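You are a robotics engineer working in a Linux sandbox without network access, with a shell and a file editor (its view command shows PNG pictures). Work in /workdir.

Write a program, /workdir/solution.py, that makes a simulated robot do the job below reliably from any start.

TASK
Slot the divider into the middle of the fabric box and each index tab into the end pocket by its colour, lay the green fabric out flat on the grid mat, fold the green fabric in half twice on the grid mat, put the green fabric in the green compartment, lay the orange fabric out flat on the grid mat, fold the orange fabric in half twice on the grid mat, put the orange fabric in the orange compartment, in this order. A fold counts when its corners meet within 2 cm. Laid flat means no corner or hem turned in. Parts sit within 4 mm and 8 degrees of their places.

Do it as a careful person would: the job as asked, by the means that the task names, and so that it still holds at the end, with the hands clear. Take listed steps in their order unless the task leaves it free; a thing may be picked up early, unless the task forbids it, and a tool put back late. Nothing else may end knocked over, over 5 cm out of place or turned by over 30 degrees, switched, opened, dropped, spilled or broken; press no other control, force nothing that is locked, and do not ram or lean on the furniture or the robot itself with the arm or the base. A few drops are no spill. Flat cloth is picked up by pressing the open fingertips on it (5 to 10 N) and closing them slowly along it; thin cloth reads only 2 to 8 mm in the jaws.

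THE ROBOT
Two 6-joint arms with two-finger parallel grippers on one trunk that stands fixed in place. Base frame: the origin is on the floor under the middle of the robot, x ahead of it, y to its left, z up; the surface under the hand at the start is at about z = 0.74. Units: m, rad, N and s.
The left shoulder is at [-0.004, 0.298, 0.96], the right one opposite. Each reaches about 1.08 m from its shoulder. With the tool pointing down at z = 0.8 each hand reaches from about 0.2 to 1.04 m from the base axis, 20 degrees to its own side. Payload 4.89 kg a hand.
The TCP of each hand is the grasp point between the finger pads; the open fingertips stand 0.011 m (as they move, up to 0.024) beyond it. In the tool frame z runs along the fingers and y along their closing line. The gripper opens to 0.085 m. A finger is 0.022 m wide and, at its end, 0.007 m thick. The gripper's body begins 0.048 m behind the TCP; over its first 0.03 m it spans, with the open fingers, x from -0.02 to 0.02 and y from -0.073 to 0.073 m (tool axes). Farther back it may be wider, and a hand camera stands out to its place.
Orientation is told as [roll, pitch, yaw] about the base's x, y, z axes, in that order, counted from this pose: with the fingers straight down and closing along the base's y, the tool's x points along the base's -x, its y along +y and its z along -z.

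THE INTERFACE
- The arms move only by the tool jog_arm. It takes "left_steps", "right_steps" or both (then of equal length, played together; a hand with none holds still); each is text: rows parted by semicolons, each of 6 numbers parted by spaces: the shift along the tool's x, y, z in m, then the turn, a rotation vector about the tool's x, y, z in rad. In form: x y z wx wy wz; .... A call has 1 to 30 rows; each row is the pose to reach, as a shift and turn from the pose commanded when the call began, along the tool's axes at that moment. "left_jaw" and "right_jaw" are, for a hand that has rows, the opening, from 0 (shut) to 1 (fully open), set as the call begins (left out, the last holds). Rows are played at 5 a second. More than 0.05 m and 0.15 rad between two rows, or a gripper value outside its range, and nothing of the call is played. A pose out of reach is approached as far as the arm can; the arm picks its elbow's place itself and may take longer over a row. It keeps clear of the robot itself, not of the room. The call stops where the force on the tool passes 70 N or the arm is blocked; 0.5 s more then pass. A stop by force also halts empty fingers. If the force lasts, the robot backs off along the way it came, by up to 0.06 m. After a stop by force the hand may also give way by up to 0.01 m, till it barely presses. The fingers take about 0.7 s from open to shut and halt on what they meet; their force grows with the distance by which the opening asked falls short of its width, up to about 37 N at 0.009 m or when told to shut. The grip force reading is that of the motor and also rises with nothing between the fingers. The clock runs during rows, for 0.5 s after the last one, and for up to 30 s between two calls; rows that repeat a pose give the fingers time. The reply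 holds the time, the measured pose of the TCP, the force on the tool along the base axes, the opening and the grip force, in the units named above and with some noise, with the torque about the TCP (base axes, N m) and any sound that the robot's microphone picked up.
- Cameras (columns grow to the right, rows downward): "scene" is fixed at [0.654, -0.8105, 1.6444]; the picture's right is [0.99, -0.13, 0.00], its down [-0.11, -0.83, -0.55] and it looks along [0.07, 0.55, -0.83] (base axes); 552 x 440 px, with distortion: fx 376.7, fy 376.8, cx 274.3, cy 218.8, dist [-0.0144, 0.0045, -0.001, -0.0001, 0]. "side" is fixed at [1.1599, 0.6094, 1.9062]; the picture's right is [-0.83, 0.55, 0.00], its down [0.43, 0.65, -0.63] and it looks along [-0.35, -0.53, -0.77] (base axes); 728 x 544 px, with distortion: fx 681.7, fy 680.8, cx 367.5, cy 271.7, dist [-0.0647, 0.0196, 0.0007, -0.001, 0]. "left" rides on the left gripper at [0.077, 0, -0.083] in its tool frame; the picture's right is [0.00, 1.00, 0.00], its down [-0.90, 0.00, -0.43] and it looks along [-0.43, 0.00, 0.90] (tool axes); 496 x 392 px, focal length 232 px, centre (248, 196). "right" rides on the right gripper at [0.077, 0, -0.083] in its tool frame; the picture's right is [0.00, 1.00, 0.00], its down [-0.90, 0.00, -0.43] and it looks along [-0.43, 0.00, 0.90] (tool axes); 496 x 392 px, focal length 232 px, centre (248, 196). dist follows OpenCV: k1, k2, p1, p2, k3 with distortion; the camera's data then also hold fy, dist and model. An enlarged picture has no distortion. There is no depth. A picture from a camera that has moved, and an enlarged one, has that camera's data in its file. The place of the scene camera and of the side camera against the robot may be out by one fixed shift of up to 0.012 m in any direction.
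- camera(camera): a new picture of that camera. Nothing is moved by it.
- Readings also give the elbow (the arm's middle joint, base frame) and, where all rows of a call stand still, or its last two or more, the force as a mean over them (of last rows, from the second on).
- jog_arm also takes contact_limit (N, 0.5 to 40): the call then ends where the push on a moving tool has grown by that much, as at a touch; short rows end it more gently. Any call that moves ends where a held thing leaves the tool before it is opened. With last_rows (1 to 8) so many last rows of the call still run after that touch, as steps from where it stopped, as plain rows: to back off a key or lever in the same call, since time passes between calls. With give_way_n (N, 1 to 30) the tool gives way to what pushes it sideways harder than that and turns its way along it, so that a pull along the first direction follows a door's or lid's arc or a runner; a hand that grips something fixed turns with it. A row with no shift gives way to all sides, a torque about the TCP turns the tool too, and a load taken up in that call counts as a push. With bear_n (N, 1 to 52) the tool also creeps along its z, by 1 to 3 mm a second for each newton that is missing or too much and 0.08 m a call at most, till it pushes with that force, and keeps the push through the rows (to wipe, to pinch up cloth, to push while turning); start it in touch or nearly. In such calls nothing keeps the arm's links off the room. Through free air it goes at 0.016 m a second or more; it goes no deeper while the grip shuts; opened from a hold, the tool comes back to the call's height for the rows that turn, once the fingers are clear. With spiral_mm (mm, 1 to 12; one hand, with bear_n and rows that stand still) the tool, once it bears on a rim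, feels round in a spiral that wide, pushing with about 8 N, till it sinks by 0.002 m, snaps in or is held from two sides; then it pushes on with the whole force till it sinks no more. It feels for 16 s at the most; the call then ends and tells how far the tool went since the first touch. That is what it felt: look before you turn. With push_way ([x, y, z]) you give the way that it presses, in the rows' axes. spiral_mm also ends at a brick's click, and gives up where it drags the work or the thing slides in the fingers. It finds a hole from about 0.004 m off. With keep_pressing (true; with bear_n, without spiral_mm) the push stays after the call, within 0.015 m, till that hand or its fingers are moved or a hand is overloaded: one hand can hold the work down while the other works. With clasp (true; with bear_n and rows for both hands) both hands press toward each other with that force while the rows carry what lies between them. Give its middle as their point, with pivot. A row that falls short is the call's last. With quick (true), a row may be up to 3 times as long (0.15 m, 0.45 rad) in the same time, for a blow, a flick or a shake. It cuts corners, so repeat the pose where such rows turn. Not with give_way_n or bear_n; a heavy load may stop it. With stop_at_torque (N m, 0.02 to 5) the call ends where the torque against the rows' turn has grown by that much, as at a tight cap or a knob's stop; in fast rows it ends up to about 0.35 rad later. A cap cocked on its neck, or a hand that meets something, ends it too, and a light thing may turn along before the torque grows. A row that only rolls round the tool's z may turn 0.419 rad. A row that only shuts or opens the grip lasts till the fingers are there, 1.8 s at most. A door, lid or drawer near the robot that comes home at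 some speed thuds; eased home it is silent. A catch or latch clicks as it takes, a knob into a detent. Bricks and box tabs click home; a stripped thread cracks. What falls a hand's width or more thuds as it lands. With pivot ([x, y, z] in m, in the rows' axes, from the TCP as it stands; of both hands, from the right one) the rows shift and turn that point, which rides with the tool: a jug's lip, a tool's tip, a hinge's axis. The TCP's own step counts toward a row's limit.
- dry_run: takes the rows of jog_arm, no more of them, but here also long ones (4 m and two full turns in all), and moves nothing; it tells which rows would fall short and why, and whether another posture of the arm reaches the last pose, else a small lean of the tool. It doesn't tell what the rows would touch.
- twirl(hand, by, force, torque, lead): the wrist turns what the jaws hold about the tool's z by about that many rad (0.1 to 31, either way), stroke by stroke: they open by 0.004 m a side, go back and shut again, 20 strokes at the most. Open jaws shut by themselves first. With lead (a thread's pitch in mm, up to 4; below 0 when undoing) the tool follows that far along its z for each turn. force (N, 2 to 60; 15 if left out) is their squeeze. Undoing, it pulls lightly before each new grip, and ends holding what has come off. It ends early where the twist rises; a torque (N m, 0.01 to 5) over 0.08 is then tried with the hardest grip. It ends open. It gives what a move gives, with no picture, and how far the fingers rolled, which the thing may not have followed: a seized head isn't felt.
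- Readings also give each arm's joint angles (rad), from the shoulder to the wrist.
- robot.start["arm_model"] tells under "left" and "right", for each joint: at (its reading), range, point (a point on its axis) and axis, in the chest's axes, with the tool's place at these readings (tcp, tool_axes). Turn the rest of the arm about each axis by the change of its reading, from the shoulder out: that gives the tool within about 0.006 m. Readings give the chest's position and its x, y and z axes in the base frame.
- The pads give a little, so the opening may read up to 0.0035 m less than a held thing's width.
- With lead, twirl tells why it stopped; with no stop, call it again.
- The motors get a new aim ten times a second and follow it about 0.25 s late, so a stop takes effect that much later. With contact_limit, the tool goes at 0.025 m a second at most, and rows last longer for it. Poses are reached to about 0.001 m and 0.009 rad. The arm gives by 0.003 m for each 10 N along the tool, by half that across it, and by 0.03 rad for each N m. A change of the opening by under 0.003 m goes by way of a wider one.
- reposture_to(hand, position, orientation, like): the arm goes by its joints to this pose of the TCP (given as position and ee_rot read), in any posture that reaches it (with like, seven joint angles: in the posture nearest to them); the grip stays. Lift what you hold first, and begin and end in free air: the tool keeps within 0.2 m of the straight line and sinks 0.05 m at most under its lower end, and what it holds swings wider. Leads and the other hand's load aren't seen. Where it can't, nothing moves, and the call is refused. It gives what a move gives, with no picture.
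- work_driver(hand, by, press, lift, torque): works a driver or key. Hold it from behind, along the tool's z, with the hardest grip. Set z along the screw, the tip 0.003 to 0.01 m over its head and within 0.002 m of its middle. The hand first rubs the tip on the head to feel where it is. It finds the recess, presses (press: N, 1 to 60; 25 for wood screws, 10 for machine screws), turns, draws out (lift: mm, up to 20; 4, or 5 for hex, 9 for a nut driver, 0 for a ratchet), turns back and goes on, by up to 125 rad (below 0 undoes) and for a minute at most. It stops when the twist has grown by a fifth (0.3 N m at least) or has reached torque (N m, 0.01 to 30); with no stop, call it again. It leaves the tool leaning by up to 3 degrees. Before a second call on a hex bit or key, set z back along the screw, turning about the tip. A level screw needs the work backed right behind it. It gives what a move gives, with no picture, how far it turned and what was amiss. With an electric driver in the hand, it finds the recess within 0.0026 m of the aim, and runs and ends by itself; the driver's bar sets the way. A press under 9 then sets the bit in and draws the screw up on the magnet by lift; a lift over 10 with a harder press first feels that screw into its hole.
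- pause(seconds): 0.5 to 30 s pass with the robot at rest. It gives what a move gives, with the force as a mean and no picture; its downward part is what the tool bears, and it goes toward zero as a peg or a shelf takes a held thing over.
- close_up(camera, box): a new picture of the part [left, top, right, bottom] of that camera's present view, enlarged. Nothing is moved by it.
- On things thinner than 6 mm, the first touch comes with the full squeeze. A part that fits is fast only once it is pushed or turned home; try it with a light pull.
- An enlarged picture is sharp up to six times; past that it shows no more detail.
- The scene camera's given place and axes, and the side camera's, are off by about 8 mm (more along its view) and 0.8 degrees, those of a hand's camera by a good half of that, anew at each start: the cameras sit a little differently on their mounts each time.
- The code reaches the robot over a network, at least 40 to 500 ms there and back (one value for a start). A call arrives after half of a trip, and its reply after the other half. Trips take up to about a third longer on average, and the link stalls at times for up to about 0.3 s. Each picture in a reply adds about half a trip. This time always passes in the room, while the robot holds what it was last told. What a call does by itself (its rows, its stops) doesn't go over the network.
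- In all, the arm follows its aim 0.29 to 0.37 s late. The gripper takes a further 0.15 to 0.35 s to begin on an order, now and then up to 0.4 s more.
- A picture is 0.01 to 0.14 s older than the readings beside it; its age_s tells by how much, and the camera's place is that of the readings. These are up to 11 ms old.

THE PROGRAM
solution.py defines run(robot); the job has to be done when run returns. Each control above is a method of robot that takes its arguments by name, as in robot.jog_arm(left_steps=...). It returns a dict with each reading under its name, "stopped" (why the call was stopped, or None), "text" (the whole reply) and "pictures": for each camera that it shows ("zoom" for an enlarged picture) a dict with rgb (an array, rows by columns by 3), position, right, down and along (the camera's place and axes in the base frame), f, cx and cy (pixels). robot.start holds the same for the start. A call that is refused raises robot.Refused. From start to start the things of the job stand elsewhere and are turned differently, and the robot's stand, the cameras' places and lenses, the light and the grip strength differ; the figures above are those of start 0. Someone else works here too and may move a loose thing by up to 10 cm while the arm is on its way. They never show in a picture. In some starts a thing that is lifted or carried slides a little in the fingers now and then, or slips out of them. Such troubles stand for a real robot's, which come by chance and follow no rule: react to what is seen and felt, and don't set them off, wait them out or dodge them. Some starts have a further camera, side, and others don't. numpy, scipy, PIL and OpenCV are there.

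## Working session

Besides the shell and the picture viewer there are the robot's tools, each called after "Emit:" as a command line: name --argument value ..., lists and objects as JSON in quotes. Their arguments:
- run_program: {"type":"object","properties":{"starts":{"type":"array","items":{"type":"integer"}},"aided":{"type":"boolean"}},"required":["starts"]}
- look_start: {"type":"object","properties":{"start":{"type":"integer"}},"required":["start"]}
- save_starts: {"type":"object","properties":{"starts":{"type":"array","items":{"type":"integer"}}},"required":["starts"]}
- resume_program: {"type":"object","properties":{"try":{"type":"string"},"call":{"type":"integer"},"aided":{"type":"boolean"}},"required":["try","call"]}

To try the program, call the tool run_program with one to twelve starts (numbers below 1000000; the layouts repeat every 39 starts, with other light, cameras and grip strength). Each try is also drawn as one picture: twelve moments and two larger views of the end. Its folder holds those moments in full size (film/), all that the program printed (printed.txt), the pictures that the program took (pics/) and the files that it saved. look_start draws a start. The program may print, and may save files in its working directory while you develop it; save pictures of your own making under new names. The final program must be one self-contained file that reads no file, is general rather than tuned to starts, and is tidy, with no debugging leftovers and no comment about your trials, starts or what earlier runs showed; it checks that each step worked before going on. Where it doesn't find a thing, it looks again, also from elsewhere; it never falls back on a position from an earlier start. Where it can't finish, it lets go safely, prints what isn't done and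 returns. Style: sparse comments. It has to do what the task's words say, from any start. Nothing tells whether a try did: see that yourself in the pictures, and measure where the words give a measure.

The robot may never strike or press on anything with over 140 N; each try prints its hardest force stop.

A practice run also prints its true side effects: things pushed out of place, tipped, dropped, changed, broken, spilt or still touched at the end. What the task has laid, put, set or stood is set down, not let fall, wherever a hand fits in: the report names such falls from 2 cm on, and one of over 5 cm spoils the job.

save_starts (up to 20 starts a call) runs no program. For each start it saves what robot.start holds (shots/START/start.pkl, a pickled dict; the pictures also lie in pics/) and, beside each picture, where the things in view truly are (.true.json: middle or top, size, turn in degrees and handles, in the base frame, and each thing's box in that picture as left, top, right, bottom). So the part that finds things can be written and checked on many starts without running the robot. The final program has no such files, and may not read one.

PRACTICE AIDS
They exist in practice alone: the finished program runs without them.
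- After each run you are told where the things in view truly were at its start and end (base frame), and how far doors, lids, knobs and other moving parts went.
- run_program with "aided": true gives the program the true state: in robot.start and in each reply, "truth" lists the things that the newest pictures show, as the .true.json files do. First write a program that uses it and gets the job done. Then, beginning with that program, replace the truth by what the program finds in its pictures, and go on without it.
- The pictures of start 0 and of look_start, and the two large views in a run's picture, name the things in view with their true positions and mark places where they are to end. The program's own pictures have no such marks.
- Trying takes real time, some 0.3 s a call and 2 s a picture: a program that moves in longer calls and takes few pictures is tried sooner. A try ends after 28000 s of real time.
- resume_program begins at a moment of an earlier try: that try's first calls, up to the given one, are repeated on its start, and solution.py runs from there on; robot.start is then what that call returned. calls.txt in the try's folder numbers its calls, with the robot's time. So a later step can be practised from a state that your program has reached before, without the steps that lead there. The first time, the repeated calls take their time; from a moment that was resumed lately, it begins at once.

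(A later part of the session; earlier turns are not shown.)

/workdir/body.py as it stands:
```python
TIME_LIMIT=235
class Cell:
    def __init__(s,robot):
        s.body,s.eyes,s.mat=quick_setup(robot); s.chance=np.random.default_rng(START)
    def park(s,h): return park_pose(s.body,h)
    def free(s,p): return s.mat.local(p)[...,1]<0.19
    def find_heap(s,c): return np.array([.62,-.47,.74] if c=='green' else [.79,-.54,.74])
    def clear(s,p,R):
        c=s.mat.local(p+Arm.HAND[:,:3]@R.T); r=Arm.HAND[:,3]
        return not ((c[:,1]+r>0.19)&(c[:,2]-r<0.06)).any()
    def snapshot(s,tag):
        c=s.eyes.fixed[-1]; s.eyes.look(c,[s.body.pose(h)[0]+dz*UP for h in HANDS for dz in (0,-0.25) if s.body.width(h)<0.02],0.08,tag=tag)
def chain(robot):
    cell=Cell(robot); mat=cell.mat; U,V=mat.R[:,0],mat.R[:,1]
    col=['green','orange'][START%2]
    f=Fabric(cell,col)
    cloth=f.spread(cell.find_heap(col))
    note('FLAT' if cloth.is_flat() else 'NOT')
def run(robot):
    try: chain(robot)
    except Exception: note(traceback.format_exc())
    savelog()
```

```bash
cd /workdir; ls; ls src tools; wc -l src/*.py body.py; cat src/00_core.py
```

```text
__pycache__
base.py
body.py
mk.sh
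old_chain.py
old_chain2.py
old_fabric11.py
old_fabric12.py
pics
runs
shots
solution.py
src
start0
tools
view
src:
00_core.py
10_vision.py
30_cloth.py
40_fabric.py
dev.py
dev2.py

tools:
brief.py
colstat.py
crop.py
fake.py
fakerun.py
hems.py
kin.py
lib.py
logmont.py
mont.py
pics.py
reach.py
seq.py
seq2.py
st1.py
st2.py
t7.py
t8.py
tails.py
  260 src/00_core.py
  296 src/10_vision.py
  193 src/30_cloth.py
  293 src/40_fabric.py
   23 src/dev.py
   59 src/dev2.py
   22 body.py
 1146 total
"""Fits the divider and index tabs into the fabric box, then spreads, folds and stows both fabrics."""
import collections
import copy
import itertools

import cv2
import numpy as np
from scipy import ndimage
from scipy.optimize import least_squares
from scipy.spatial.transform import Rotation

HANDS = ('left', 'right')
UP = np.array([0.0, 0.0, 1.0])
TOOL_DOWN = np.diag([-1.0, 1.0, -1.0])
FULL_OPEN = 0.085


class Trouble(Exception):
    """A step that did not work."""


# ---------------------------------------------------------------- geometry

def unit(v):
    v = np.asarray(v, float)
    return v / max(np.linalg.norm(v), 1e-12)


def norm(v):
    return float(np.linalg.norm(v))


def turn(v):
    return cv2.Rodrigues(np.array(v, float))[0]


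def rotvec(R):
    return Rotation.from_matrix(R).as_rotvec()


def heading(angle):
    return np.array([np.cos(angle), np.sin(angle), 0.0])


def bearing(v):
    return float(np.arctan2(v[1], v[0]))


def wrap(angle, period=2 * np.pi):
    return (angle + period / 2) % period - period / 2


def at_height(p, z):
    return np.array([p[0], p[1], z])


def level(v):
    return unit(at_height(v, 0.0))


def tool_frame(fingers, closing):
    z = unit(fingers)
    y = unit(np.asarray(closing, float) - z * np.dot(closing, z))
    return np.column_stack([np.cross(y, z), y, z])


def leaning(closing, lean=0.0):
    """Fingers down and closing along a level line, leant about it away from the camera's side."""
    return tool_frame(-UP, closing) @ turn([0.0, -lean, 0.0])


def flipped(R):
    return R @ np.diag([-1.0, -1.0, 1.0])


def eased(n):
    s = np.arange(1, n + 1) / n
    return s * s * (3 - 2 * s)


class Arm:
    """Kinematics of one arm, from the model in the start's readings."""
    JOINTS = [0, 1, 3, 4, 5, 6]
    LINKS = [0.075, 0.075, 0.065, 0.058, 0.05]
    HAND = np.array([[0, 0, 0.008, 0.016], [0, -0.028, -0.028, 0.018], [0, 0.028, -0.028, 0.018], [0, -0.048, -0.06, 0.023],
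                     [0, 0.048, -0.06, 0.023], [0, 0, -0.085, 0.043], [0.077, 0, -0.088, 0.028], [-0.042, 0, -0.075, 0.024]])

    def __init__(self, model, chest, axes):
        axes = np.array(axes, float)
        self.at = np.array(model['at'])[self.JOINTS]
        self.limits = np.array(model['range'])[self.JOINTS]
        self.points = np.array(model['point'])[self.JOINTS] @ axes + chest
        self.axes = np.array([unit(a) for a in np.array(model['axis'])[self.JOINTS] @ axes])
        self.tcp = np.array(model['tcp']) @ axes + chest
        self.R = (np.array(model['tool_axes']) @ axes).T
        self.base = self.points[0]
        self.hand_length = np.dot(self.tcp - self.points[4], self.R[:, 2])
        self.wrist = self.tcp - self.hand_length * self.R[:, 2]
        self.normal = self.axes[1]
        self.in_plane = UP + 1j * np.cross(self.normal, UP)
        self.senses = np.sign(np.r_[self.axes[0] @ UP, self.axes[1:4] @ self.normal, 1, 1])
        self.wrist_side = np.sign(np.cross(self.R[:, 2], self.normal) @ self.axes[4])
        self.sixth_by_fifth = np.cross(self.axes[4], self.axes[5])

    def forward(self, q):
        R, t, points, axes = np.eye(3), np.zeros(3), [], []
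        for point, axis, change in zip(self.points, self.axes, q - self.at):
            points.append(R @ point + t)
            axes.append(R @ axis)
            Q = cv2.Rodrigues(axes[-1] * change)[0]
            R, t = Q @ R, Q @ (t - points[-1]) + points[-1]
        return R @ self.tcp + t, R @ self.R, np.array(points), np.array(axes)

    def solve(self, p, R, spare=0.1, any_roll=False):
        """Joint angles for a pose in the arm's first posture, or None if a joint would be near its end."""
        wrist = p - self.hand_length * R[:, 2] - self.base
        offset = (self.wrist - self.base) @ self.normal / np.hypot(*wrist[:2])
        swing = bearing(wrist) + np.arccos(np.clip(offset, -1, 1)) - bearing(self.normal)
        back = turn(-swing * UP)
        pitch = np.angle(-1j * self.wrist_side * (back @ R[:, 2] @ self.in_plane) / (self.axes[4] @ self.in_plane))
        shoulder, upper, fore = np.diff(self.points[:4], axis=0) @ self.in_plane
        target = back @ wrist @ self.in_plane - shoulder + (self.points[3] - self.wrist) @ self.in_plane * np.exp(1j * pitch)
        cosine = (abs(target) ** 2 - abs(upper) ** 2 - abs(fore) ** 2) / abs(2 * upper * fore)
        if abs(cosine) > 1:
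            return None
        elbow = np.copysign(np.arccos(cosine), np.angle(fore / upper)) - np.angle(fore / upper)
        lift = np.angle(target / (upper + fore * np.exp(1j * elbow)))
        rest = turn(-pitch * self.normal) @ back @ R @ self.R.T
        fifth, sixth = rest @ self.axes[5], self.axes[4] @ rest
        changes = [swing, lift, elbow, pitch - lift - elbow, np.arctan2(fifth @ self.sixth_by_fifth, fifth @ self.axes[5]),
                   np.arctan2(sixth @ self.sixth_by_fifth, sixth @ self.axes[4])]
        middle = self.limits.mean(1)
        q = middle + wrap(self.at + self.senses * changes - middle)
        room = self.limits[:, 1] - middle - np.abs(q - middle)
        return q if room[:5 if any_roll else 6].min() > spare and room[2] > 2 * spare else None

    def outward(self, p):
        return level(p - self.base)

    def balls(self, p, R):
        """The forearm, wrist and hand at a pose as rows of centre and radius; None if out of reach."""
        q = self.solve(p, R)
        if q is None:
            return None
        joints = np.column_stack([np.vstack([self.forward(q)[2][2:5], p - np.outer([self.hand_length, 0.13], R[:, 2])]), self.LINKS])
        links = [np.linspace(a, b, 2 + int(norm(b - a) / 0.04)) for a, b in zip(joints, joints[1:])]
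        return np.vstack(links + [np.column_stack([p + self.HAND[:, :3] @ R.T, self.HAND[:, 3]])])


# ---------------------------------------------------------------- motion

class Body:
    """The robot's readings and moves, in the base frame."""

    def __init__(self, robot):
        self.robot = robot
        self.now = start = robot.start
        self.arms = {h: Arm(start['arm_model'][h], start['chest position'], start['chest axes']) for h in HANDS}

    def pose(self, hand):
        R = Rotation.from_euler('xyz', self.now[hand + '_ee_rot']).as_matrix() @ TOOL_DOWN
        return np.array(self.now[hand + '_position']), R

    def joints(self, hand):
        return np.array(self.now[hand + '_joint angles'])[Arm.JOINTS]

    def width(self, hand):
        return self.now[hand + '_gripper_width']

    def force(self, hand):
        return np.array(self.now[hand + '_wrist_force'])

    def wait(self, seconds):
        self.now = self.robot.pause(seconds=seconds)

    def play(self, paths, jaws=None, **options):
        """Plays a list of poses for each hand; returns why it was stopped, if it was."""
        length = max(len(path) for path in paths.values())
        for first in range(0, length, 30):
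            for hand, path in paths.items():
                p0, R0 = self.pose(hand)
                part = [path[min(i, len(path) - 1)] for i in range(first, min(first + 30, length))]
                rows = [np.r_[R0.T @ (p - p0), rotvec(R0.T @ R)] for p, R in part]
                options[hand + '_steps'] = ';'.join(' '.join('%.5f' % v for v in row) for row in rows)
                if jaws and hand in jaws:
                    options[hand + '_jaw'] = float(np.clip(jaws[hand] / FULL_OPEN, 0, 1))
            self.now = self.robot.jog_arm(**options)
            if self.now['stopped']:
                return self.now['stopped']
        return None

    def leg(self, hand, start, goal):
        """A straight line between poses, as a function of 0..1; a large turn goes the wrist's way."""
        (p0, R0), (p, R), arm = start, goal, self.arms[hand]
        w = rotvec(R0.T @ R)
        first, last = (arm.solve(p0, R0, spare=-0.1), arm.solve(p, R)) if norm(w) > 0.5 else (None, None)
        if first is None or last is None:
            return lambda s: (p0 + s * (p - p0), R0 @ turn(s * w))
        return lambda s: (p0 + s * (p - p0), arm.forward(first + s * (last - first))[1])

    def sweep(self, routes, speed=0.22, jaws=None, ease=False, **options):
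        """Takes each hand through its list of poses, in step with the other."""
        legs, lengths = [], []
        here = {hand: self.pose(hand) for hand in routes}
        for i in range(max(len(route) for route in routes.values())):
            goals = {hand: route[min(i, len(route) - 1)] for hand, route in routes.items()}
            legs.append({hand: self.leg(hand, here[hand], goals[hand]) for hand in routes})
            here, rows = goals, 0.01
            for leg in legs[-1].values():
                poses = [leg(s) for s in np.linspace(0, 1, 7)]
                for (p, R), (q, Q) in zip(poses, poses[1:]):
                    rows = max(rows, 6 * norm(q - p) / (0.2 * speed), 6 * norm(rotvec(R.T @ Q)) / 0.135)
            lengths.append(rows if ease else np.ceil(rows))
        ends = np.r_[0, np.cumsum(lengths)]
        times = ends[-1] * eased(int(np.ceil(1.5 * ends[-1]))) if ease else np.arange(1, ends[-1] + 1)
        index = np.clip(np.searchsorted(ends, times) - 1, 0, len(legs) - 1)
        paths = {hand: [legs[i][hand]((t - ends[i]) / lengths[i]) for i, t in zip(index, times)] for hand in routes}
        return self.play(paths, jaws, **options)

    def move(self, hand, p, R=None, speed=0.22, jaw=None, **options):
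        goal = np.asarray(p, float), self.pose(hand)[1] if R is None else R
        return self.sweep({hand: [goal]}, speed, None if jaw is None else {hand: jaw}, **options)

    def travel(self, goals, jaws=None):
        """Takes the hands through free air, by the way that best keeps the arms apart."""
        here = {hand: self.pose(hand) for hand in HANDS}
        there = {**here, **goals}
        apart = lambda poses: {h: (p + 0.04 * UP - 0.09 * self.arms[h].outward(p), R) if h in goals else (p, R)
                               for h, (p, R) in poses.items()}
        enough, best = min(0.04, self.room(here) - 0.003, self.room(there) - 0.003), (-np.inf, None)
        for way in ([there], [apart(here), there], [apart(there), there], [apart(here), apart(there), there]):
            legs = [{hand: self.leg(hand, a[hand], b[hand]) for hand in HANDS} for a, b in zip([here] + way, way)]
            room = min(self.room({hand: leg[hand](s) for hand in HANDS}) for leg in legs for s in (0.2, 0.4, 0.6, 0.8))
            best = max(best, (room, way), key=lambda option: option[0])
            if room >= enough:
                break
        stopped = self.sweep({hand: [poses[hand] for poses in best[1]] for hand in goals}, jaws=jaws)
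        if stopped or not all(self.is_at(hand, *goal) for hand, goal in goals.items()):
            raise Trouble(stopped or 'an arm fell short')

    def is_at(self, hand, p, R):
        q, Q = self.pose(hand)
        return norm(q - p) < 0.012 and norm(rotvec(R.T @ Q)) < 0.06

    def stay(self, hands, rows=3, jaw=None, **options):
        jaws = None if jaw is None else {h: jaw for h in hands}
        return self.play({h: [self.pose(h)] * rows for h in hands}, jaws, **options)

    def nearest_flip(self, hand, p, R):
        """Of the two equal grips, the one in reach that needs the least turning of the wrist."""
        options = [(Q, self.arms[hand].solve(p, Q)) for Q in (R, flipped(R))]
        options = [(abs(q[5] - self.joints(hand)[5]) + abs(q[5]), i, Q) for i, (Q, q) in enumerate(options) if q is not None]
        return min(options)[2] if options else None

    def room(self, poses):
        """The gap between the arms with both hands at these poses; negative if one is out of reach."""
        left, right = (self.arms[hand].balls(*poses[hand]) for hand in HANDS)
        if left is None or right is None:
            return -1.0
        return float((np.linalg.norm(left[:, None, :3] - right[:, :3], axis=2) - left[:, 3:] - right[:, 3]).min())
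```

```bash
cd /workdir; cat src/10_vision.py
```

```text
# ---------------------------------------------------------------- pictures

class View:
    """A picture with its camera's place; R's columns are the picture's right, down and along."""

    def __init__(self, picture, white=None):
        self.rgb = picture['rgb']
        self.p = np.array(picture['position'], float)
        self.R = Rotation.from_matrix(np.column_stack([picture[k] for k in ('right', 'down', 'along')])).as_matrix()
        self.f = np.array([picture['f'], picture.get('fy') or picture['f']], float)
        self.centre = np.array([picture['cx'], picture['cy']], float) - 0.5
        self.dist = np.zeros(5) if picture.get('dist') is None else np.array(picture['dist'], float)
        self.size = np.array(self.rgb.shape[1::-1])
        self.white = np.ones(3) if white is None else white

    def project(self, points):
        d = (np.asarray(points, float) - self.p) @ self.R
        xy = d[..., :2] / np.maximum(d[..., 2:], 1e-3)
        if self.dist.any():
            r2 = np.minimum((xy ** 2).sum(-1, keepdims=True), 1.5)
            xy = xy * (1 + self.dist[0] * r2 + self.dist[1] * r2 ** 2)
        return xy * self.f + self.centre

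    def rays(self, pixels):
        xy = (np.asarray(pixels, float) - self.centre) / self.f
        r2 = (xy ** 2).sum(-1, keepdims=True)
        xy = xy / (1 + self.dist[0] * r2 + self.dist[1] * r2 ** 2)
        d = np.concatenate([xy, np.ones_like(r2)], -1) @ self.R.T
        return d / np.linalg.norm(d, axis=-1, keepdims=True)

    def on_plane(self, pixels, z):
        d = self.rays(pixels)
        return self.p + d * (z - self.p[2]) / np.minimum(d[..., 2:], -1e-3)

    def inside(self, pixels, margin=0):
        return ((pixels >= margin) & (pixels <= self.size - 1 - margin)).all(-1)

    def scale(self, point):
        """Pixels per metre at a point."""
        return self.f[0] / max((point - self.p) @ self.R[:, 2], 0.02)

    def tones(self, blur=0.8):
        """Log ratios red/green and blue/green after white balance, and the brightness."""
        rgb = cv2.GaussianBlur(self.rgb.astype(np.float32), (0, 0), blur) / self.white.astype(np.float32)
        log = np.log(rgb + 4)
        return log[..., 0] - log[..., 1], log[..., 2] - log[..., 1], rgb.mean(-1)


def sample(image, pixels, order=1):
    return ndimage.map_coordinates(image, [pixels[..., 1], pixels[..., 0]], order=order, mode='nearest')


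def disc(radius):
    return cv2.getStructuringElement(cv2.MORPH_ELLIPSE, (2 * max(int(round(radius)), 1) + 1,) * 2)


def morph(mask, operation, radius):
    return cv2.morphologyEx(mask.astype(np.uint8), operation, disc(radius)) > 0


def blobs(mask, least=1):
    """The connected patches of a mask, largest first."""
    n, labels, stats, _ = cv2.connectedComponentsWithStats(mask.astype(np.uint8))
    order = 1 + np.argsort(-stats[1:, cv2.CC_STAT_AREA])
    return [labels == i for i in order[:12] if stats[i, cv2.CC_STAT_AREA] >= least]


def outline(mask):
    contours = cv2.findContours(mask.astype(np.uint8), cv2.RETR_EXTERNAL, cv2.CHAIN_APPROX_NONE)[0]
    return max(contours, key=len)[:, 0].astype(float)


class Chart:
    """A level map of part of the table, with its first axis along the columns."""

    def __init__(self, centre, half, step, angle=0.0):
        self.step, self.axes = step, np.array([heading(angle), heading(angle + np.pi / 2)])
        self.origin = centre - np.asarray(half) @ self.axes
        columns, rows = (int(2 * h / step) + 1 for h in half)
        self.points = self.place(np.stack(np.meshgrid(np.arange(columns), np.arange(rows)), -1))

    def place(self, cells):
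        return self.origin + np.asarray(cells, float) * self.step @ self.axes

    def cell(self, points):
        return (points - self.origin) @ self.axes.T / self.step

    def draw(self, view, image):
        """The image as it lies on the map; zero where the view does not reach."""
        pixels = view.project(self.points).astype(np.float32)
        return cv2.remap(image.astype(np.float32), pixels, None, cv2.INTER_LINEAR)


def relief(views, chart, heights):
    """The height over each cell of a chart at which the views agree best, and how much they still differ there."""
    size = chart.points.shape[1::-1]
    cells = np.float32([[0, 0], [size[0], 0], size, [0, size[1]]])
    inks, costs = [], []
    for view in views:
        mm = view.scale(chart.points.mean((0, 1))) / 1000
        ink = np.log(view.rgb[..., ::2].astype(np.float32) + 8)
        ink = cv2.GaussianBlur(ink, (0, 0), 0.7 * mm) - cv2.GaussianBlur(ink, (0, 0), 3 * mm)
        inks.append(ink / np.sqrt(cv2.GaussianBlur((ink ** 2).sum(-1), (0, 0), 4 * mm) + 0.0004)[..., None])
    for z in heights:
        maps = [cv2.getPerspectiveTransform(cells, np.float32(view.project(chart.place(cells) + z * UP))) for view in views]
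        laid = [cv2.warpPerspective(ink, M, size, flags=cv2.INTER_LINEAR | cv2.WARP_INVERSE_MAP) for ink, M in zip(inks, maps)]
        spread = sum((a - b) ** 2 for a, b in itertools.combinations(laid, 2)) / len(laid) ** 2
        costs.append(cv2.GaussianBlur(spread[..., 0] + spread[..., 1], (0, 0), 0.0035 / chart.step))
    costs = np.array(costs)
    best = np.clip((costs + np.float32(np.abs(heights))[:, None, None]).argmin(0), 1, len(heights) - 2)
    below, cost, above = (np.take_along_axis(costs, best[None] + k, 0)[0] for k in (-1, 0, 1))
    shift = np.clip(0.5 * (below - above) / np.maximum(below - 2 * cost + above, 1e-6), -1, 1)
    return heights[best] + shift * (heights[1] - heights[0]), cost


def find_edges(view, image, points, tangents, reach, signs=None):
    """Searches across projected edges for the steepest step; gives pixels, normals and steepness."""
    pixels = view.project(points)
    along = view.project(points + 1e-4 * tangents) - pixels
    along /= np.maximum(np.linalg.norm(along, axis=1, keepdims=True), 1e-9)
    normals = along[:, ::-1] * [1, -1]
    if signs is not None:
        normals *= np.sign(((view.project(points + 1e-4 * signs) - pixels) * normals).sum(1, keepdims=True) + 1e-12)
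    offsets = np.arange(-np.ceil(reach) - 2, np.ceil(reach) + 2.1, 0.5)
    lines = pixels[:, None] + offsets[:, None] * normals[:, None]
    layers = image.reshape(image.shape[:2] + (-1,)).transpose(2, 0, 1)
    profile = np.array([sum(sample(layer, lines + k * along[:, None]) for k in (-2, 0, 2)) / 3 for layer in layers])
    slope = ndimage.gaussian_filter1d(profile, 2.0, axis=2, order=1, mode='nearest') * 2
    slope = np.linalg.norm(slope, axis=0) if signs is None else slope[0]
    best = 3 + (slope * (1 - 0.3 * (offsets / offsets[-1]) ** 2))[:, 3:-3].argmax(1)
    before, peak, after = (slope[np.arange(len(best)), best + k] for k in (-1, 0, 1))
    shift = np.clip(0.5 * (before - after) / np.minimum(before - 2 * peak + after, -1e-9), -1, 1)
    found = pixels + (offsets[best] + 0.5 * shift)[:, None] * normals
    usable = view.inside(lines[:, 0], 2) & view.inside(lines[:, -1], 2) & (np.abs(shift) < 1)
    return found, normals, np.where(usable, peak, 0.0)


def rectangle(half_u, half_v, spacing):
    """Points round a rectangle, with the directions along and out of its sides."""
    points, tangents, normals = [], [], []
    for out, reach, span in (([1, 0, 0], half_u, half_v), ([0, 1, 0], half_v, half_u)):
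        for out in (np.array(out, float), -np.array(out, float)):
            along = np.cross(UP, out)
            for s in np.arange(-span + spacing, span - spacing / 2, spacing):
                points.append(out * reach + along * s)
                tangents.append(along)
                normals.append(out)
    return np.array(points), np.array(tangents), np.array(normals)


class Frame:
    """Where a thing is and how it is turned."""

    def __init__(self, p, R):
        self.p, self.R = np.array(p, float), np.array(R, float)

    @classmethod
    def flat(cls, p, angle):
        return cls(p, turn(angle * UP))

    def place(self, local):
        return self.p + np.asarray(local, float) @ self.R.T

    def local(self, points):
        return (np.asarray(points, float) - self.p) @ self.R

    def nudged(self, change):
        """Shifted and turned along its own axes."""
        return Frame(self.place(change[:3]), self.R @ turn(change[3:]))

    def holding(self, inner):
        return Frame(self.place(inner.p), self.R @ inner.R)

    def relative(self, other):
        return Frame(self.local(other.p), self.R.T @ other.R)

    def inverse(self):
        return Frame(-self.p @ self.R, self.R.T)


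# ---------------------------------------------------------------- cameras and the mat

MAT = np.array([0.32, 0.35])
TABLE_GUESS = 0.74


def mat_blue(view):
    red, blue, bright = view.tones()
    return (blue - red > 0.25) & (blue > 0.08) & (bright > 35)


def spot_mat(views):
    """The grid mat's rough place, from the view that shows most of it."""
    chart = Chart(np.array([0.8, 0.0, TABLE_GUESS]), (0.55, 1.0), 0.004)
    best = (0.6, None)
    for view in views:
        for blob in blobs(morph(chart.draw(view, mat_blue(view)) > 0.5, cv2.MORPH_OPEN, 2), 2000):
            corners = chart.place(cv2.boxPoints(cv2.minAreaRect(outline(blob).astype(np.float32))))
            sides = sorted([corners[1] - corners[0], corners[2] - corners[1]], key=norm)
            misfit = np.abs([norm(s) for s in sides] / MAT - 1).max()
            score = min(blob.sum() * chart.step ** 2 / MAT.prod(), 1) - 5 * misfit
            if score > best[0]:
                best = (score, Frame.flat(corners.mean(0), wrap(bearing(sides[0]), np.pi)))
    return best[1]


def table_white(view, mat):
    """A camera's colour cast, from the bare table just outside the mat."""
    pixels = view.project(mat.place(rectangle(*(MAT / 2 + 0.015), 0.005)[0]))
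    pixels = pixels[view.inside(pixels, 2)].astype(int)
    rgb = cv2.blur(view.rgb, (3, 3))[pixels[:, 1], pixels[:, 0]] + 1.0
    tone = np.log(rgb / rgb[:, 1:2])
    pale = (np.abs(tone - [0.07, 0, -0.03]).max(1) < 0.25) & (rgb[:, 1] > 60) & (rgb.max(1) < 252)
    return np.exp(np.median(tone[pale], axis=0)) if pale.sum() > 10 else None


def calibrate(shots, mat):
    """Fits the mat's place and each hand camera's seat to the mat's edges in several views."""
    points, tangents, normals = rectangle(*(MAT / 2), 0.008)
    hands = sorted({hand for hand, _ in shots})
    given = [Frame(view.p, view.R) for _, view in shots]
    spread = np.r_[[0.05, 0.05, 0.002], 0.2, np.tile([0.006] * 3 + [0.012] * 3, len(hands))]

    def seat(x):
        seats = {hand: x[4 + 6 * i:10 + 6 * i] for i, hand in enumerate(hands)}
        for (hand, view), frame in zip(shots, given):
            moved = frame.nudged(seats[hand])
            view.p, view.R = moved.p, moved.R
        return mat.nudged(np.r_[x[:3], 0, 0, x[3]]), seats

    def misses(x):
        placed = seat(x)[0].place(points)
        return [((view.project(placed[keep]) - found) * across).sum(1) for (_, view), (keep, found, across) in zip(shots, edges)]

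    x = np.zeros(len(spread))
    tones = [(view.tones(), np.sqrt(view.rgb[..., 0].astype(np.float32))) for _, view in shots]
    for reach in (24, 12, 6, 3, 2):
        now, edges = seat(x)[0], []
        for (_, view), ((red, blue, bright), image) in zip(shots, tones):
            found, across, steep = find_edges(view, image, now.place(points), tangents @ now.R.T, reach, normals @ now.R.T)
            inner, outer = found - 6 * across, found + 5 * across
            keep = (steep > 0.1) & (sample(blue - red, inner) > 0.2) & (np.abs(sample(blue - red, outer)) < 0.15)
            edges.append((keep, found[keep], across[keep]))
        x = least_squares(lambda x: np.r_[np.concatenate(misses(x)), 0.7 * x / spread], x, x_scale=spread,
                          loss='soft_l1', f_scale=reach / 5, max_nfev=12).x
    fits = {hand: np.concatenate([m for m, (h, _) in zip(misses(x), shots) if h == hand]) for hand in hands}
    if any(len(m) < 150 or np.median(np.abs(m)) > 0.8 for m in fits.values()):
        raise Trouble('the hand cameras do not agree on the mat')
    return seat(x)


class Eyes:
    """Takes pictures and corrects them for colour cast and for the hand cameras' seats."""

    def __init__(self, body):
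        self.body = body
        self.first = {name: View(picture) for name, picture in body.now['pictures'].items()}
        self.fixed = [name for name in self.first if name not in HANDS]
        self.white = {}
        self.seats = {hand: np.zeros(6) for hand in HANDS}
        self.mounts = {hand: Frame(*body.pose(hand)).relative(self.first[hand]) for hand in HANDS}

    def expected(self, camera, pose=None):
        """The view as the camera would give it, for aiming."""
        view = View.__new__(View)
        view.__dict__.update(self.first[camera].__dict__)
        if camera in HANDS:
            frame = Frame(*(pose or self.body.pose(camera))).holding(self.mounts[camera]).nudged(self.seats[camera])
            view.p, view.R = frame.p, frame.R
        return view

    def look(self, camera, points=None, margin=0.02):
        """A new picture, enlarged to what lies round the given points."""
        view = self.expected(camera)
        box = None
        if points is not None:
            pixels, pad = view.project(points), margin * view.scale(np.mean(points, axis=0))
            low, high = pixels.min(0) - pad, pixels.max(0) + pad
            size = np.minimum(np.maximum(high - low, view.size / 6), view.size)
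            corner = np.clip((low + high - size) / 2, 0, view.size - size)
            box = [int(v) for v in np.r_[corner, corner + size]] if (size < 0.9 * view.size).all() else None
        robot = self.body.robot
        reply = robot.camera(camera=camera) if box is None else robot.close_up(camera=camera, box=box)
        view = View(next(iter(reply['pictures'].values())), self.white.get(camera))
        if camera in HANDS:
            view.tool = Frame(view.p, view.R).holding(self.mounts[camera].inverse())
            frame = Frame(view.p, view.R).nudged(self.seats[camera])
            view.p, view.R = frame.p, frame.R
        return view

    def aimed(self, hand, target, direction, distance, closing):
        """The tool's pose at which its camera sees a target from a distance, clear of the fingers."""
        R = tool_frame(direction, closing) @ turn([0.0, 0.2, 0.0])
        return target - unit(direction) * distance - R @ self.mounts[hand].p, R
```

```bash
cd /workdir; cat src/30_cloth.py
```

```text
# ---------------------------------------------------------------- seeing the fabrics

SIDE = 0.25
DEPTH = 0.032
MARGIN = 0.016
EDGE = 0.011


def dyed(view, colour):
    red, blue, bright = view.tones()
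    if colour == 'green':
        return (red < -0.13) & (blue < -0.06) & (bright > 12)
    return (red > 0.22) & (blue < -0.08) & (blue > -1.55 * red) & (bright > 12)


def cloth_mask(view, colour, near, allowed=True):
    """The fabric's pixels: its dyed squares or stripes, and the pale threads among them."""
    mm = view.scale(near) / 1000
    core = morph(dyed(view, colour) & allowed, cv2.MORPH_OPEN, 0.6 * mm)
    fringe = morph(core, cv2.MORPH_DILATE, 5.5 * mm)
    bluish = view.tones()[1] > 0.11
    around = [cv2.GaussianBlur((m & ~fringe).astype(np.float32), (0, 0), 4 * mm) for m in (bluish, ~bluish)]
    mask = morph(core, cv2.MORPH_CLOSE, 6 * mm) | (fringe & (around[0] > 4 * around[1]))
    return morph(mask & ~bluish, cv2.MORPH_CLOSE, 1.2 * mm)


def fit_line(points):
    """A point on the line through most of the points, and its direction in their order."""
    x, y, px, py = cv2.fitLine(points[:, :2].astype(np.float32) * 1000, cv2.DIST_HUBER, 1.0, 0.01, 0.01).ravel()
    along = np.array([x, y, 0.0])
    return np.array([px / 1000, py / 1000, points[0, 2]]), along * np.sign(along @ (points[-1] - points[0]))


def crossing(first, second):
    (p, a), (q, b) = first, second
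    return p + a * np.cross(q - p, b)[2] / np.cross(a, b)[2]


class Corner:
    """Where two hems meet, or would meet if the tip were not turned in."""

    def __init__(self, tip, inward, index, missing=0.0, merit=0.0):
        self.tip, self.inward, self.index, self.missing, self.merit = tip, inward, index, missing, merit

    def side(self, sense):
        """The direction of the hem that leaves the corner in this sense round the outline."""
        return turn(-sense * np.pi / 4 * UP) @ self.inward


Spot = collections.namedtuple('Spot', 'point closing bulk index merit corner')


class Cloth:
    """A fabric as it lies in one picture: its outline, hems and corners."""

    def __init__(self, view, colour, near, half=0.27, free=None):
        self.chart = chart = Chart(near, (half, half), 0.001)
        mask = chart.draw(view, cloth_mask(view, colour, near)) > 0.5
        patches = blobs(mask if free is None else mask & free(chart.points), 400)
        if not patches:
            raise Trouble('the %s fabric is not in view' % colour)
        self.mask = ndimage.binary_fill_holes(patches[0])
        self.area = self.mask.sum() * chart.step ** 2
        self.middle = chart.points[self.mask].mean(0)
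        edge = outline(self.mask)[::-1]
        run = np.r_[0, np.cumsum(np.linalg.norm(np.diff(edge, axis=0), axis=1))]
        edge = np.column_stack([np.interp(np.arange(run[-1]), run, c) for c in edge.T])
        self.edge = chart.place(ndimage.gaussian_filter1d(edge, 1.0, axis=0, mode='wrap'))
        self.seen = view.inside(view.project(self.edge), 3) & (np.abs(self.edge - near).max(1) < half - 0.004)
        self.read_weave(view)
        self.corners = self.find_corners()

    def read_weave(self, view):
        """Marks the stretches of the outline that run with the pattern, as hems do and most folds do not."""
        ink = self.chart.draw(view, np.log(view.rgb[..., 2] + 4.0))
        self.ink = ink = cv2.GaussianBlur(ink, (0, 0), 1.0) - cv2.GaussianBlur(ink, (0, 0), 6.0)
        slope = (cv2.Sobel(ink, -1, 1, 0) + 1j * cv2.Sobel(ink, -1, 0, 1)) * morph(self.mask, cv2.MORPH_ERODE, 3)
        weave = np.abs(slope) ** 2 * np.exp(4j * np.angle(slope))
        cells = self.chart.cell(self.edge)
        local = sum(k * sample(cv2.GaussianBlur(part, (0, 0), 6), cells) for k, part in ((1, weave.real), (1j, weave.imag)))
        along = np.roll(self.edge, -7, 0) - np.roll(self.edge, 7, 0)
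        slant = np.abs(wrap(np.arctan2(along[:, 1], along[:, 0]) - np.angle(local) / 4, np.pi / 2))
        self.hem = (slant < 0.25) & self.seen

    def evenness(self, tip, first, second):
        """How much of the pattern inside a corner is explained by threads along its two hems."""
        steps = np.arange(0.0, 0.032, 0.001)
        patch = sample(self.ink, self.chart.cell(tip + steps[:, None, None] * first + steps[:, None] * second))
        return float((patch.mean(0).var() + patch.mean(1).var()) / (patch.var() + 1e-6))

    def stretch(self, first, last):
        return np.arange(first, last) % len(self.edge)

    def find_corners(self):
        along = np.roll(self.edge, -8, 0) - np.roll(self.edge, 8, 0)
        before, after = np.roll(along, 22, 0), np.roll(along, -22, 0)
        bend = np.arctan2(np.cross(before, after)[:, 2], (before * after).sum(1))
        found = []
        for i in np.flatnonzero((bend > 0.7) & self.seen)[::3]:
            for gap, length in ((4, 24), (6, 44), (16, 40), (28, 40)):
                sides = self.stretch(i - gap - length, i - gap), self.stretch(i + gap, i + gap + length)
                hem = min(self.hem[side].mean() for side in sides)
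                if hem < 0.6:
                    continue
                lines = [fit_line(self.edge[side]) for side in sides]
                if np.cross(lines[0][1], lines[1][1])[2] < 0.92:
                    continue
                tip, inward = crossing(*lines), unit(lines[1][1] - lines[0][1])
                ragged = max(np.abs(np.cross(self.edge[side] - p, a)[:, 2]).mean() for side, (p, a) in zip(sides, lines))
                missing = max(((self.edge[self.stretch(i - gap, i + gap)] - tip) @ inward).min(), 0.0)
                even = self.evenness(tip + inward * (0.01 + missing), -lines[0][1], lines[1][1])
                merit = hem * np.sqrt(even) * min(1.0, 0.6 + length / 100) - 150 * ragged - 10 * missing
                found.append(Corner(tip, inward, i, missing, merit))
        corners = []
        for corner in sorted(found, key=lambda c: -c.merit):
            if corner.merit > 0.1 and all(norm(corner.tip - c.tip) > 0.04 for c in corners):
                corners.append(corner)
        return corners

    def spot(self, index):
        """A point of the outline, with the directions along it and into the cloth."""
        point, along = fit_line(self.edge[self.stretch(index - 14, index + 15)])
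        return point, along, np.cross(UP, along)

    def add_relief(self, views, mat):
        """Measures how high the fabric stands over the mat."""
        low, high = self.edge.min(0), self.edge.max(0)
        self.map = Chart(at_height((low + high) / 2, mat.p[2]), (high - low)[:2] / 2 + 0.03, 0.0012)
        height, cost = relief(views, self.map, np.arange(-0.006, 0.0301, 0.0012))
        cloth = sample(morph(self.mask, cv2.MORPH_DILATE, 12), self.chart.cell(self.map.points), 0)
        bare = ~cloth & (np.abs(mat.local(self.map.points)[..., :2]) < MAT / 2 - 0.008).all(-1) & (np.abs(height) < 0.004)
        terms = (self.map.points - self.middle) * [1, 1, 0] + UP
        if bare.sum() > 2000:
            known = terms[bare][::20]
            plane = least_squares(lambda x: np.r_[known @ x - height[bare][::20], 0.3 * x[:2]], np.zeros(3), loss='cauchy', f_scale=0.0004).x
            height -= terms @ plane
        self.height = np.where(cost < 0.3, height, 0.03)

    def under(self, point, closing):
        """The share of the fingertips that would be on the cloth at a pinch, and how high the cloth is there."""
        patch = point + np.linspace(-0.024, 0.024, 13)[:, None, None] * closing + np.linspace(-0.012, 0.012, 7)[:, None] * np.cross(UP, closing)
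        on = sample(self.mask, self.chart.cell(patch), 0)
        heights = sample(self.height, self.map.cell(patch))[on]
        return min(on[:2].mean(), on[-2:].mean()), np.percentile(heights, 85) if on.any() else 0.0

    def spots(self):
        """Places to pinch; the best take a single layer at a true corner, the next best at a hem."""
        found = []
        for corner, sense in itertools.product(self.corners, (1, -1)):
            point = corner.tip + corner.side(sense) * (MARGIN + 1.4 * corner.missing) + corner.side(-sense) * DEPTH
            found.append(Spot(point, corner.side(-sense), corner.inward, corner.index, 0.45 + 0.6 * corner.merit, corner))
        for i in range(0, len(self.edge), 12):
            point, along, inward = self.spot(i)
            near = self.stretch(i - 24, i + 25)
            straight = np.abs((self.edge[near] - point) @ inward).max() < 0.004
            merit = 0.25 + 0.35 * self.hem[near].mean() * straight
            if self.seen[near].all():
                found.append(Spot(point + DEPTH * inward, inward, inward, i, merit, None))
                if straight:
                    found.append(Spot(point + EDGE * inward, along, inward, i, merit, None))
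        spots = []
        for spot in found:
            cover, height = self.under(spot.point, spot.closing)
            if cover > 0.7:
                spots.append(spot._replace(merit=spot.merit * np.interp(height, [0.003, 0.007, 0.02], [1, 0.4, 0.2])))
        return spots

    def share_hem(self, first, second):
        """Whether one straight hem runs between two spots."""
        start, end = min((first.index, second.index), (second.index, first.index), key=lambda ends: (ends[1] - ends[0]) % len(self.edge))
        between = self.stretch(start, start + (end - start) % len(self.edge))
        return len(between) > 60 and len(between) * self.chart.step < 1.06 * norm(self.edge[end] - self.edge[start]) and self.hem[between].mean() > 0.55

    def is_flat(self):
        corners = sorted(self.corners[:4], key=lambda c: c.index)
        return (len(corners) == 4 and self.area > 0.93 * SIDE ** 2 and max(c.missing for c in corners) < 0.006
                and all(abs(norm(a.tip - b.tip) - SIDE) < 0.016 for a, b in zip(corners, corners[1:] + corners[:1])))

    def box(self, direction):
        """Middle, axis, length and width of the rectangle that the outline fills, with the axis nearest a direction."""
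        points = cv2.boxPoints(cv2.minAreaRect(self.edge[:, :2].astype(np.float32)))
        points = np.column_stack([points, np.full(4, self.edge[0, 2])])
        lines = []
        for a, b in zip(points, np.roll(points, -1, 0)):
            off = np.abs(np.cross(self.edge - a, unit(b - a))[:, 2])
            share = (self.edge - a) @ (b - a) / norm(b - a) ** 2
            lines.append(fit_line(self.edge[(off < 0.03) & (np.abs(share - 0.5) < 0.35)]))
        points = np.array([crossing(a, b) for a, b in zip(lines, lines[1:] + lines[:1])])
        first, second = (points[1] - points[0] + points[2] - points[3]) / 2, (points[3] - points[0] + points[2] - points[1]) / 2
        first, second = sorted([first, second], key=lambda v: -abs(unit(v) @ direction))
        return points.mean(0), np.cross(unit(second), UP) * np.sign(np.cross(unit(second), UP) @ direction), norm(first), norm(second)
```

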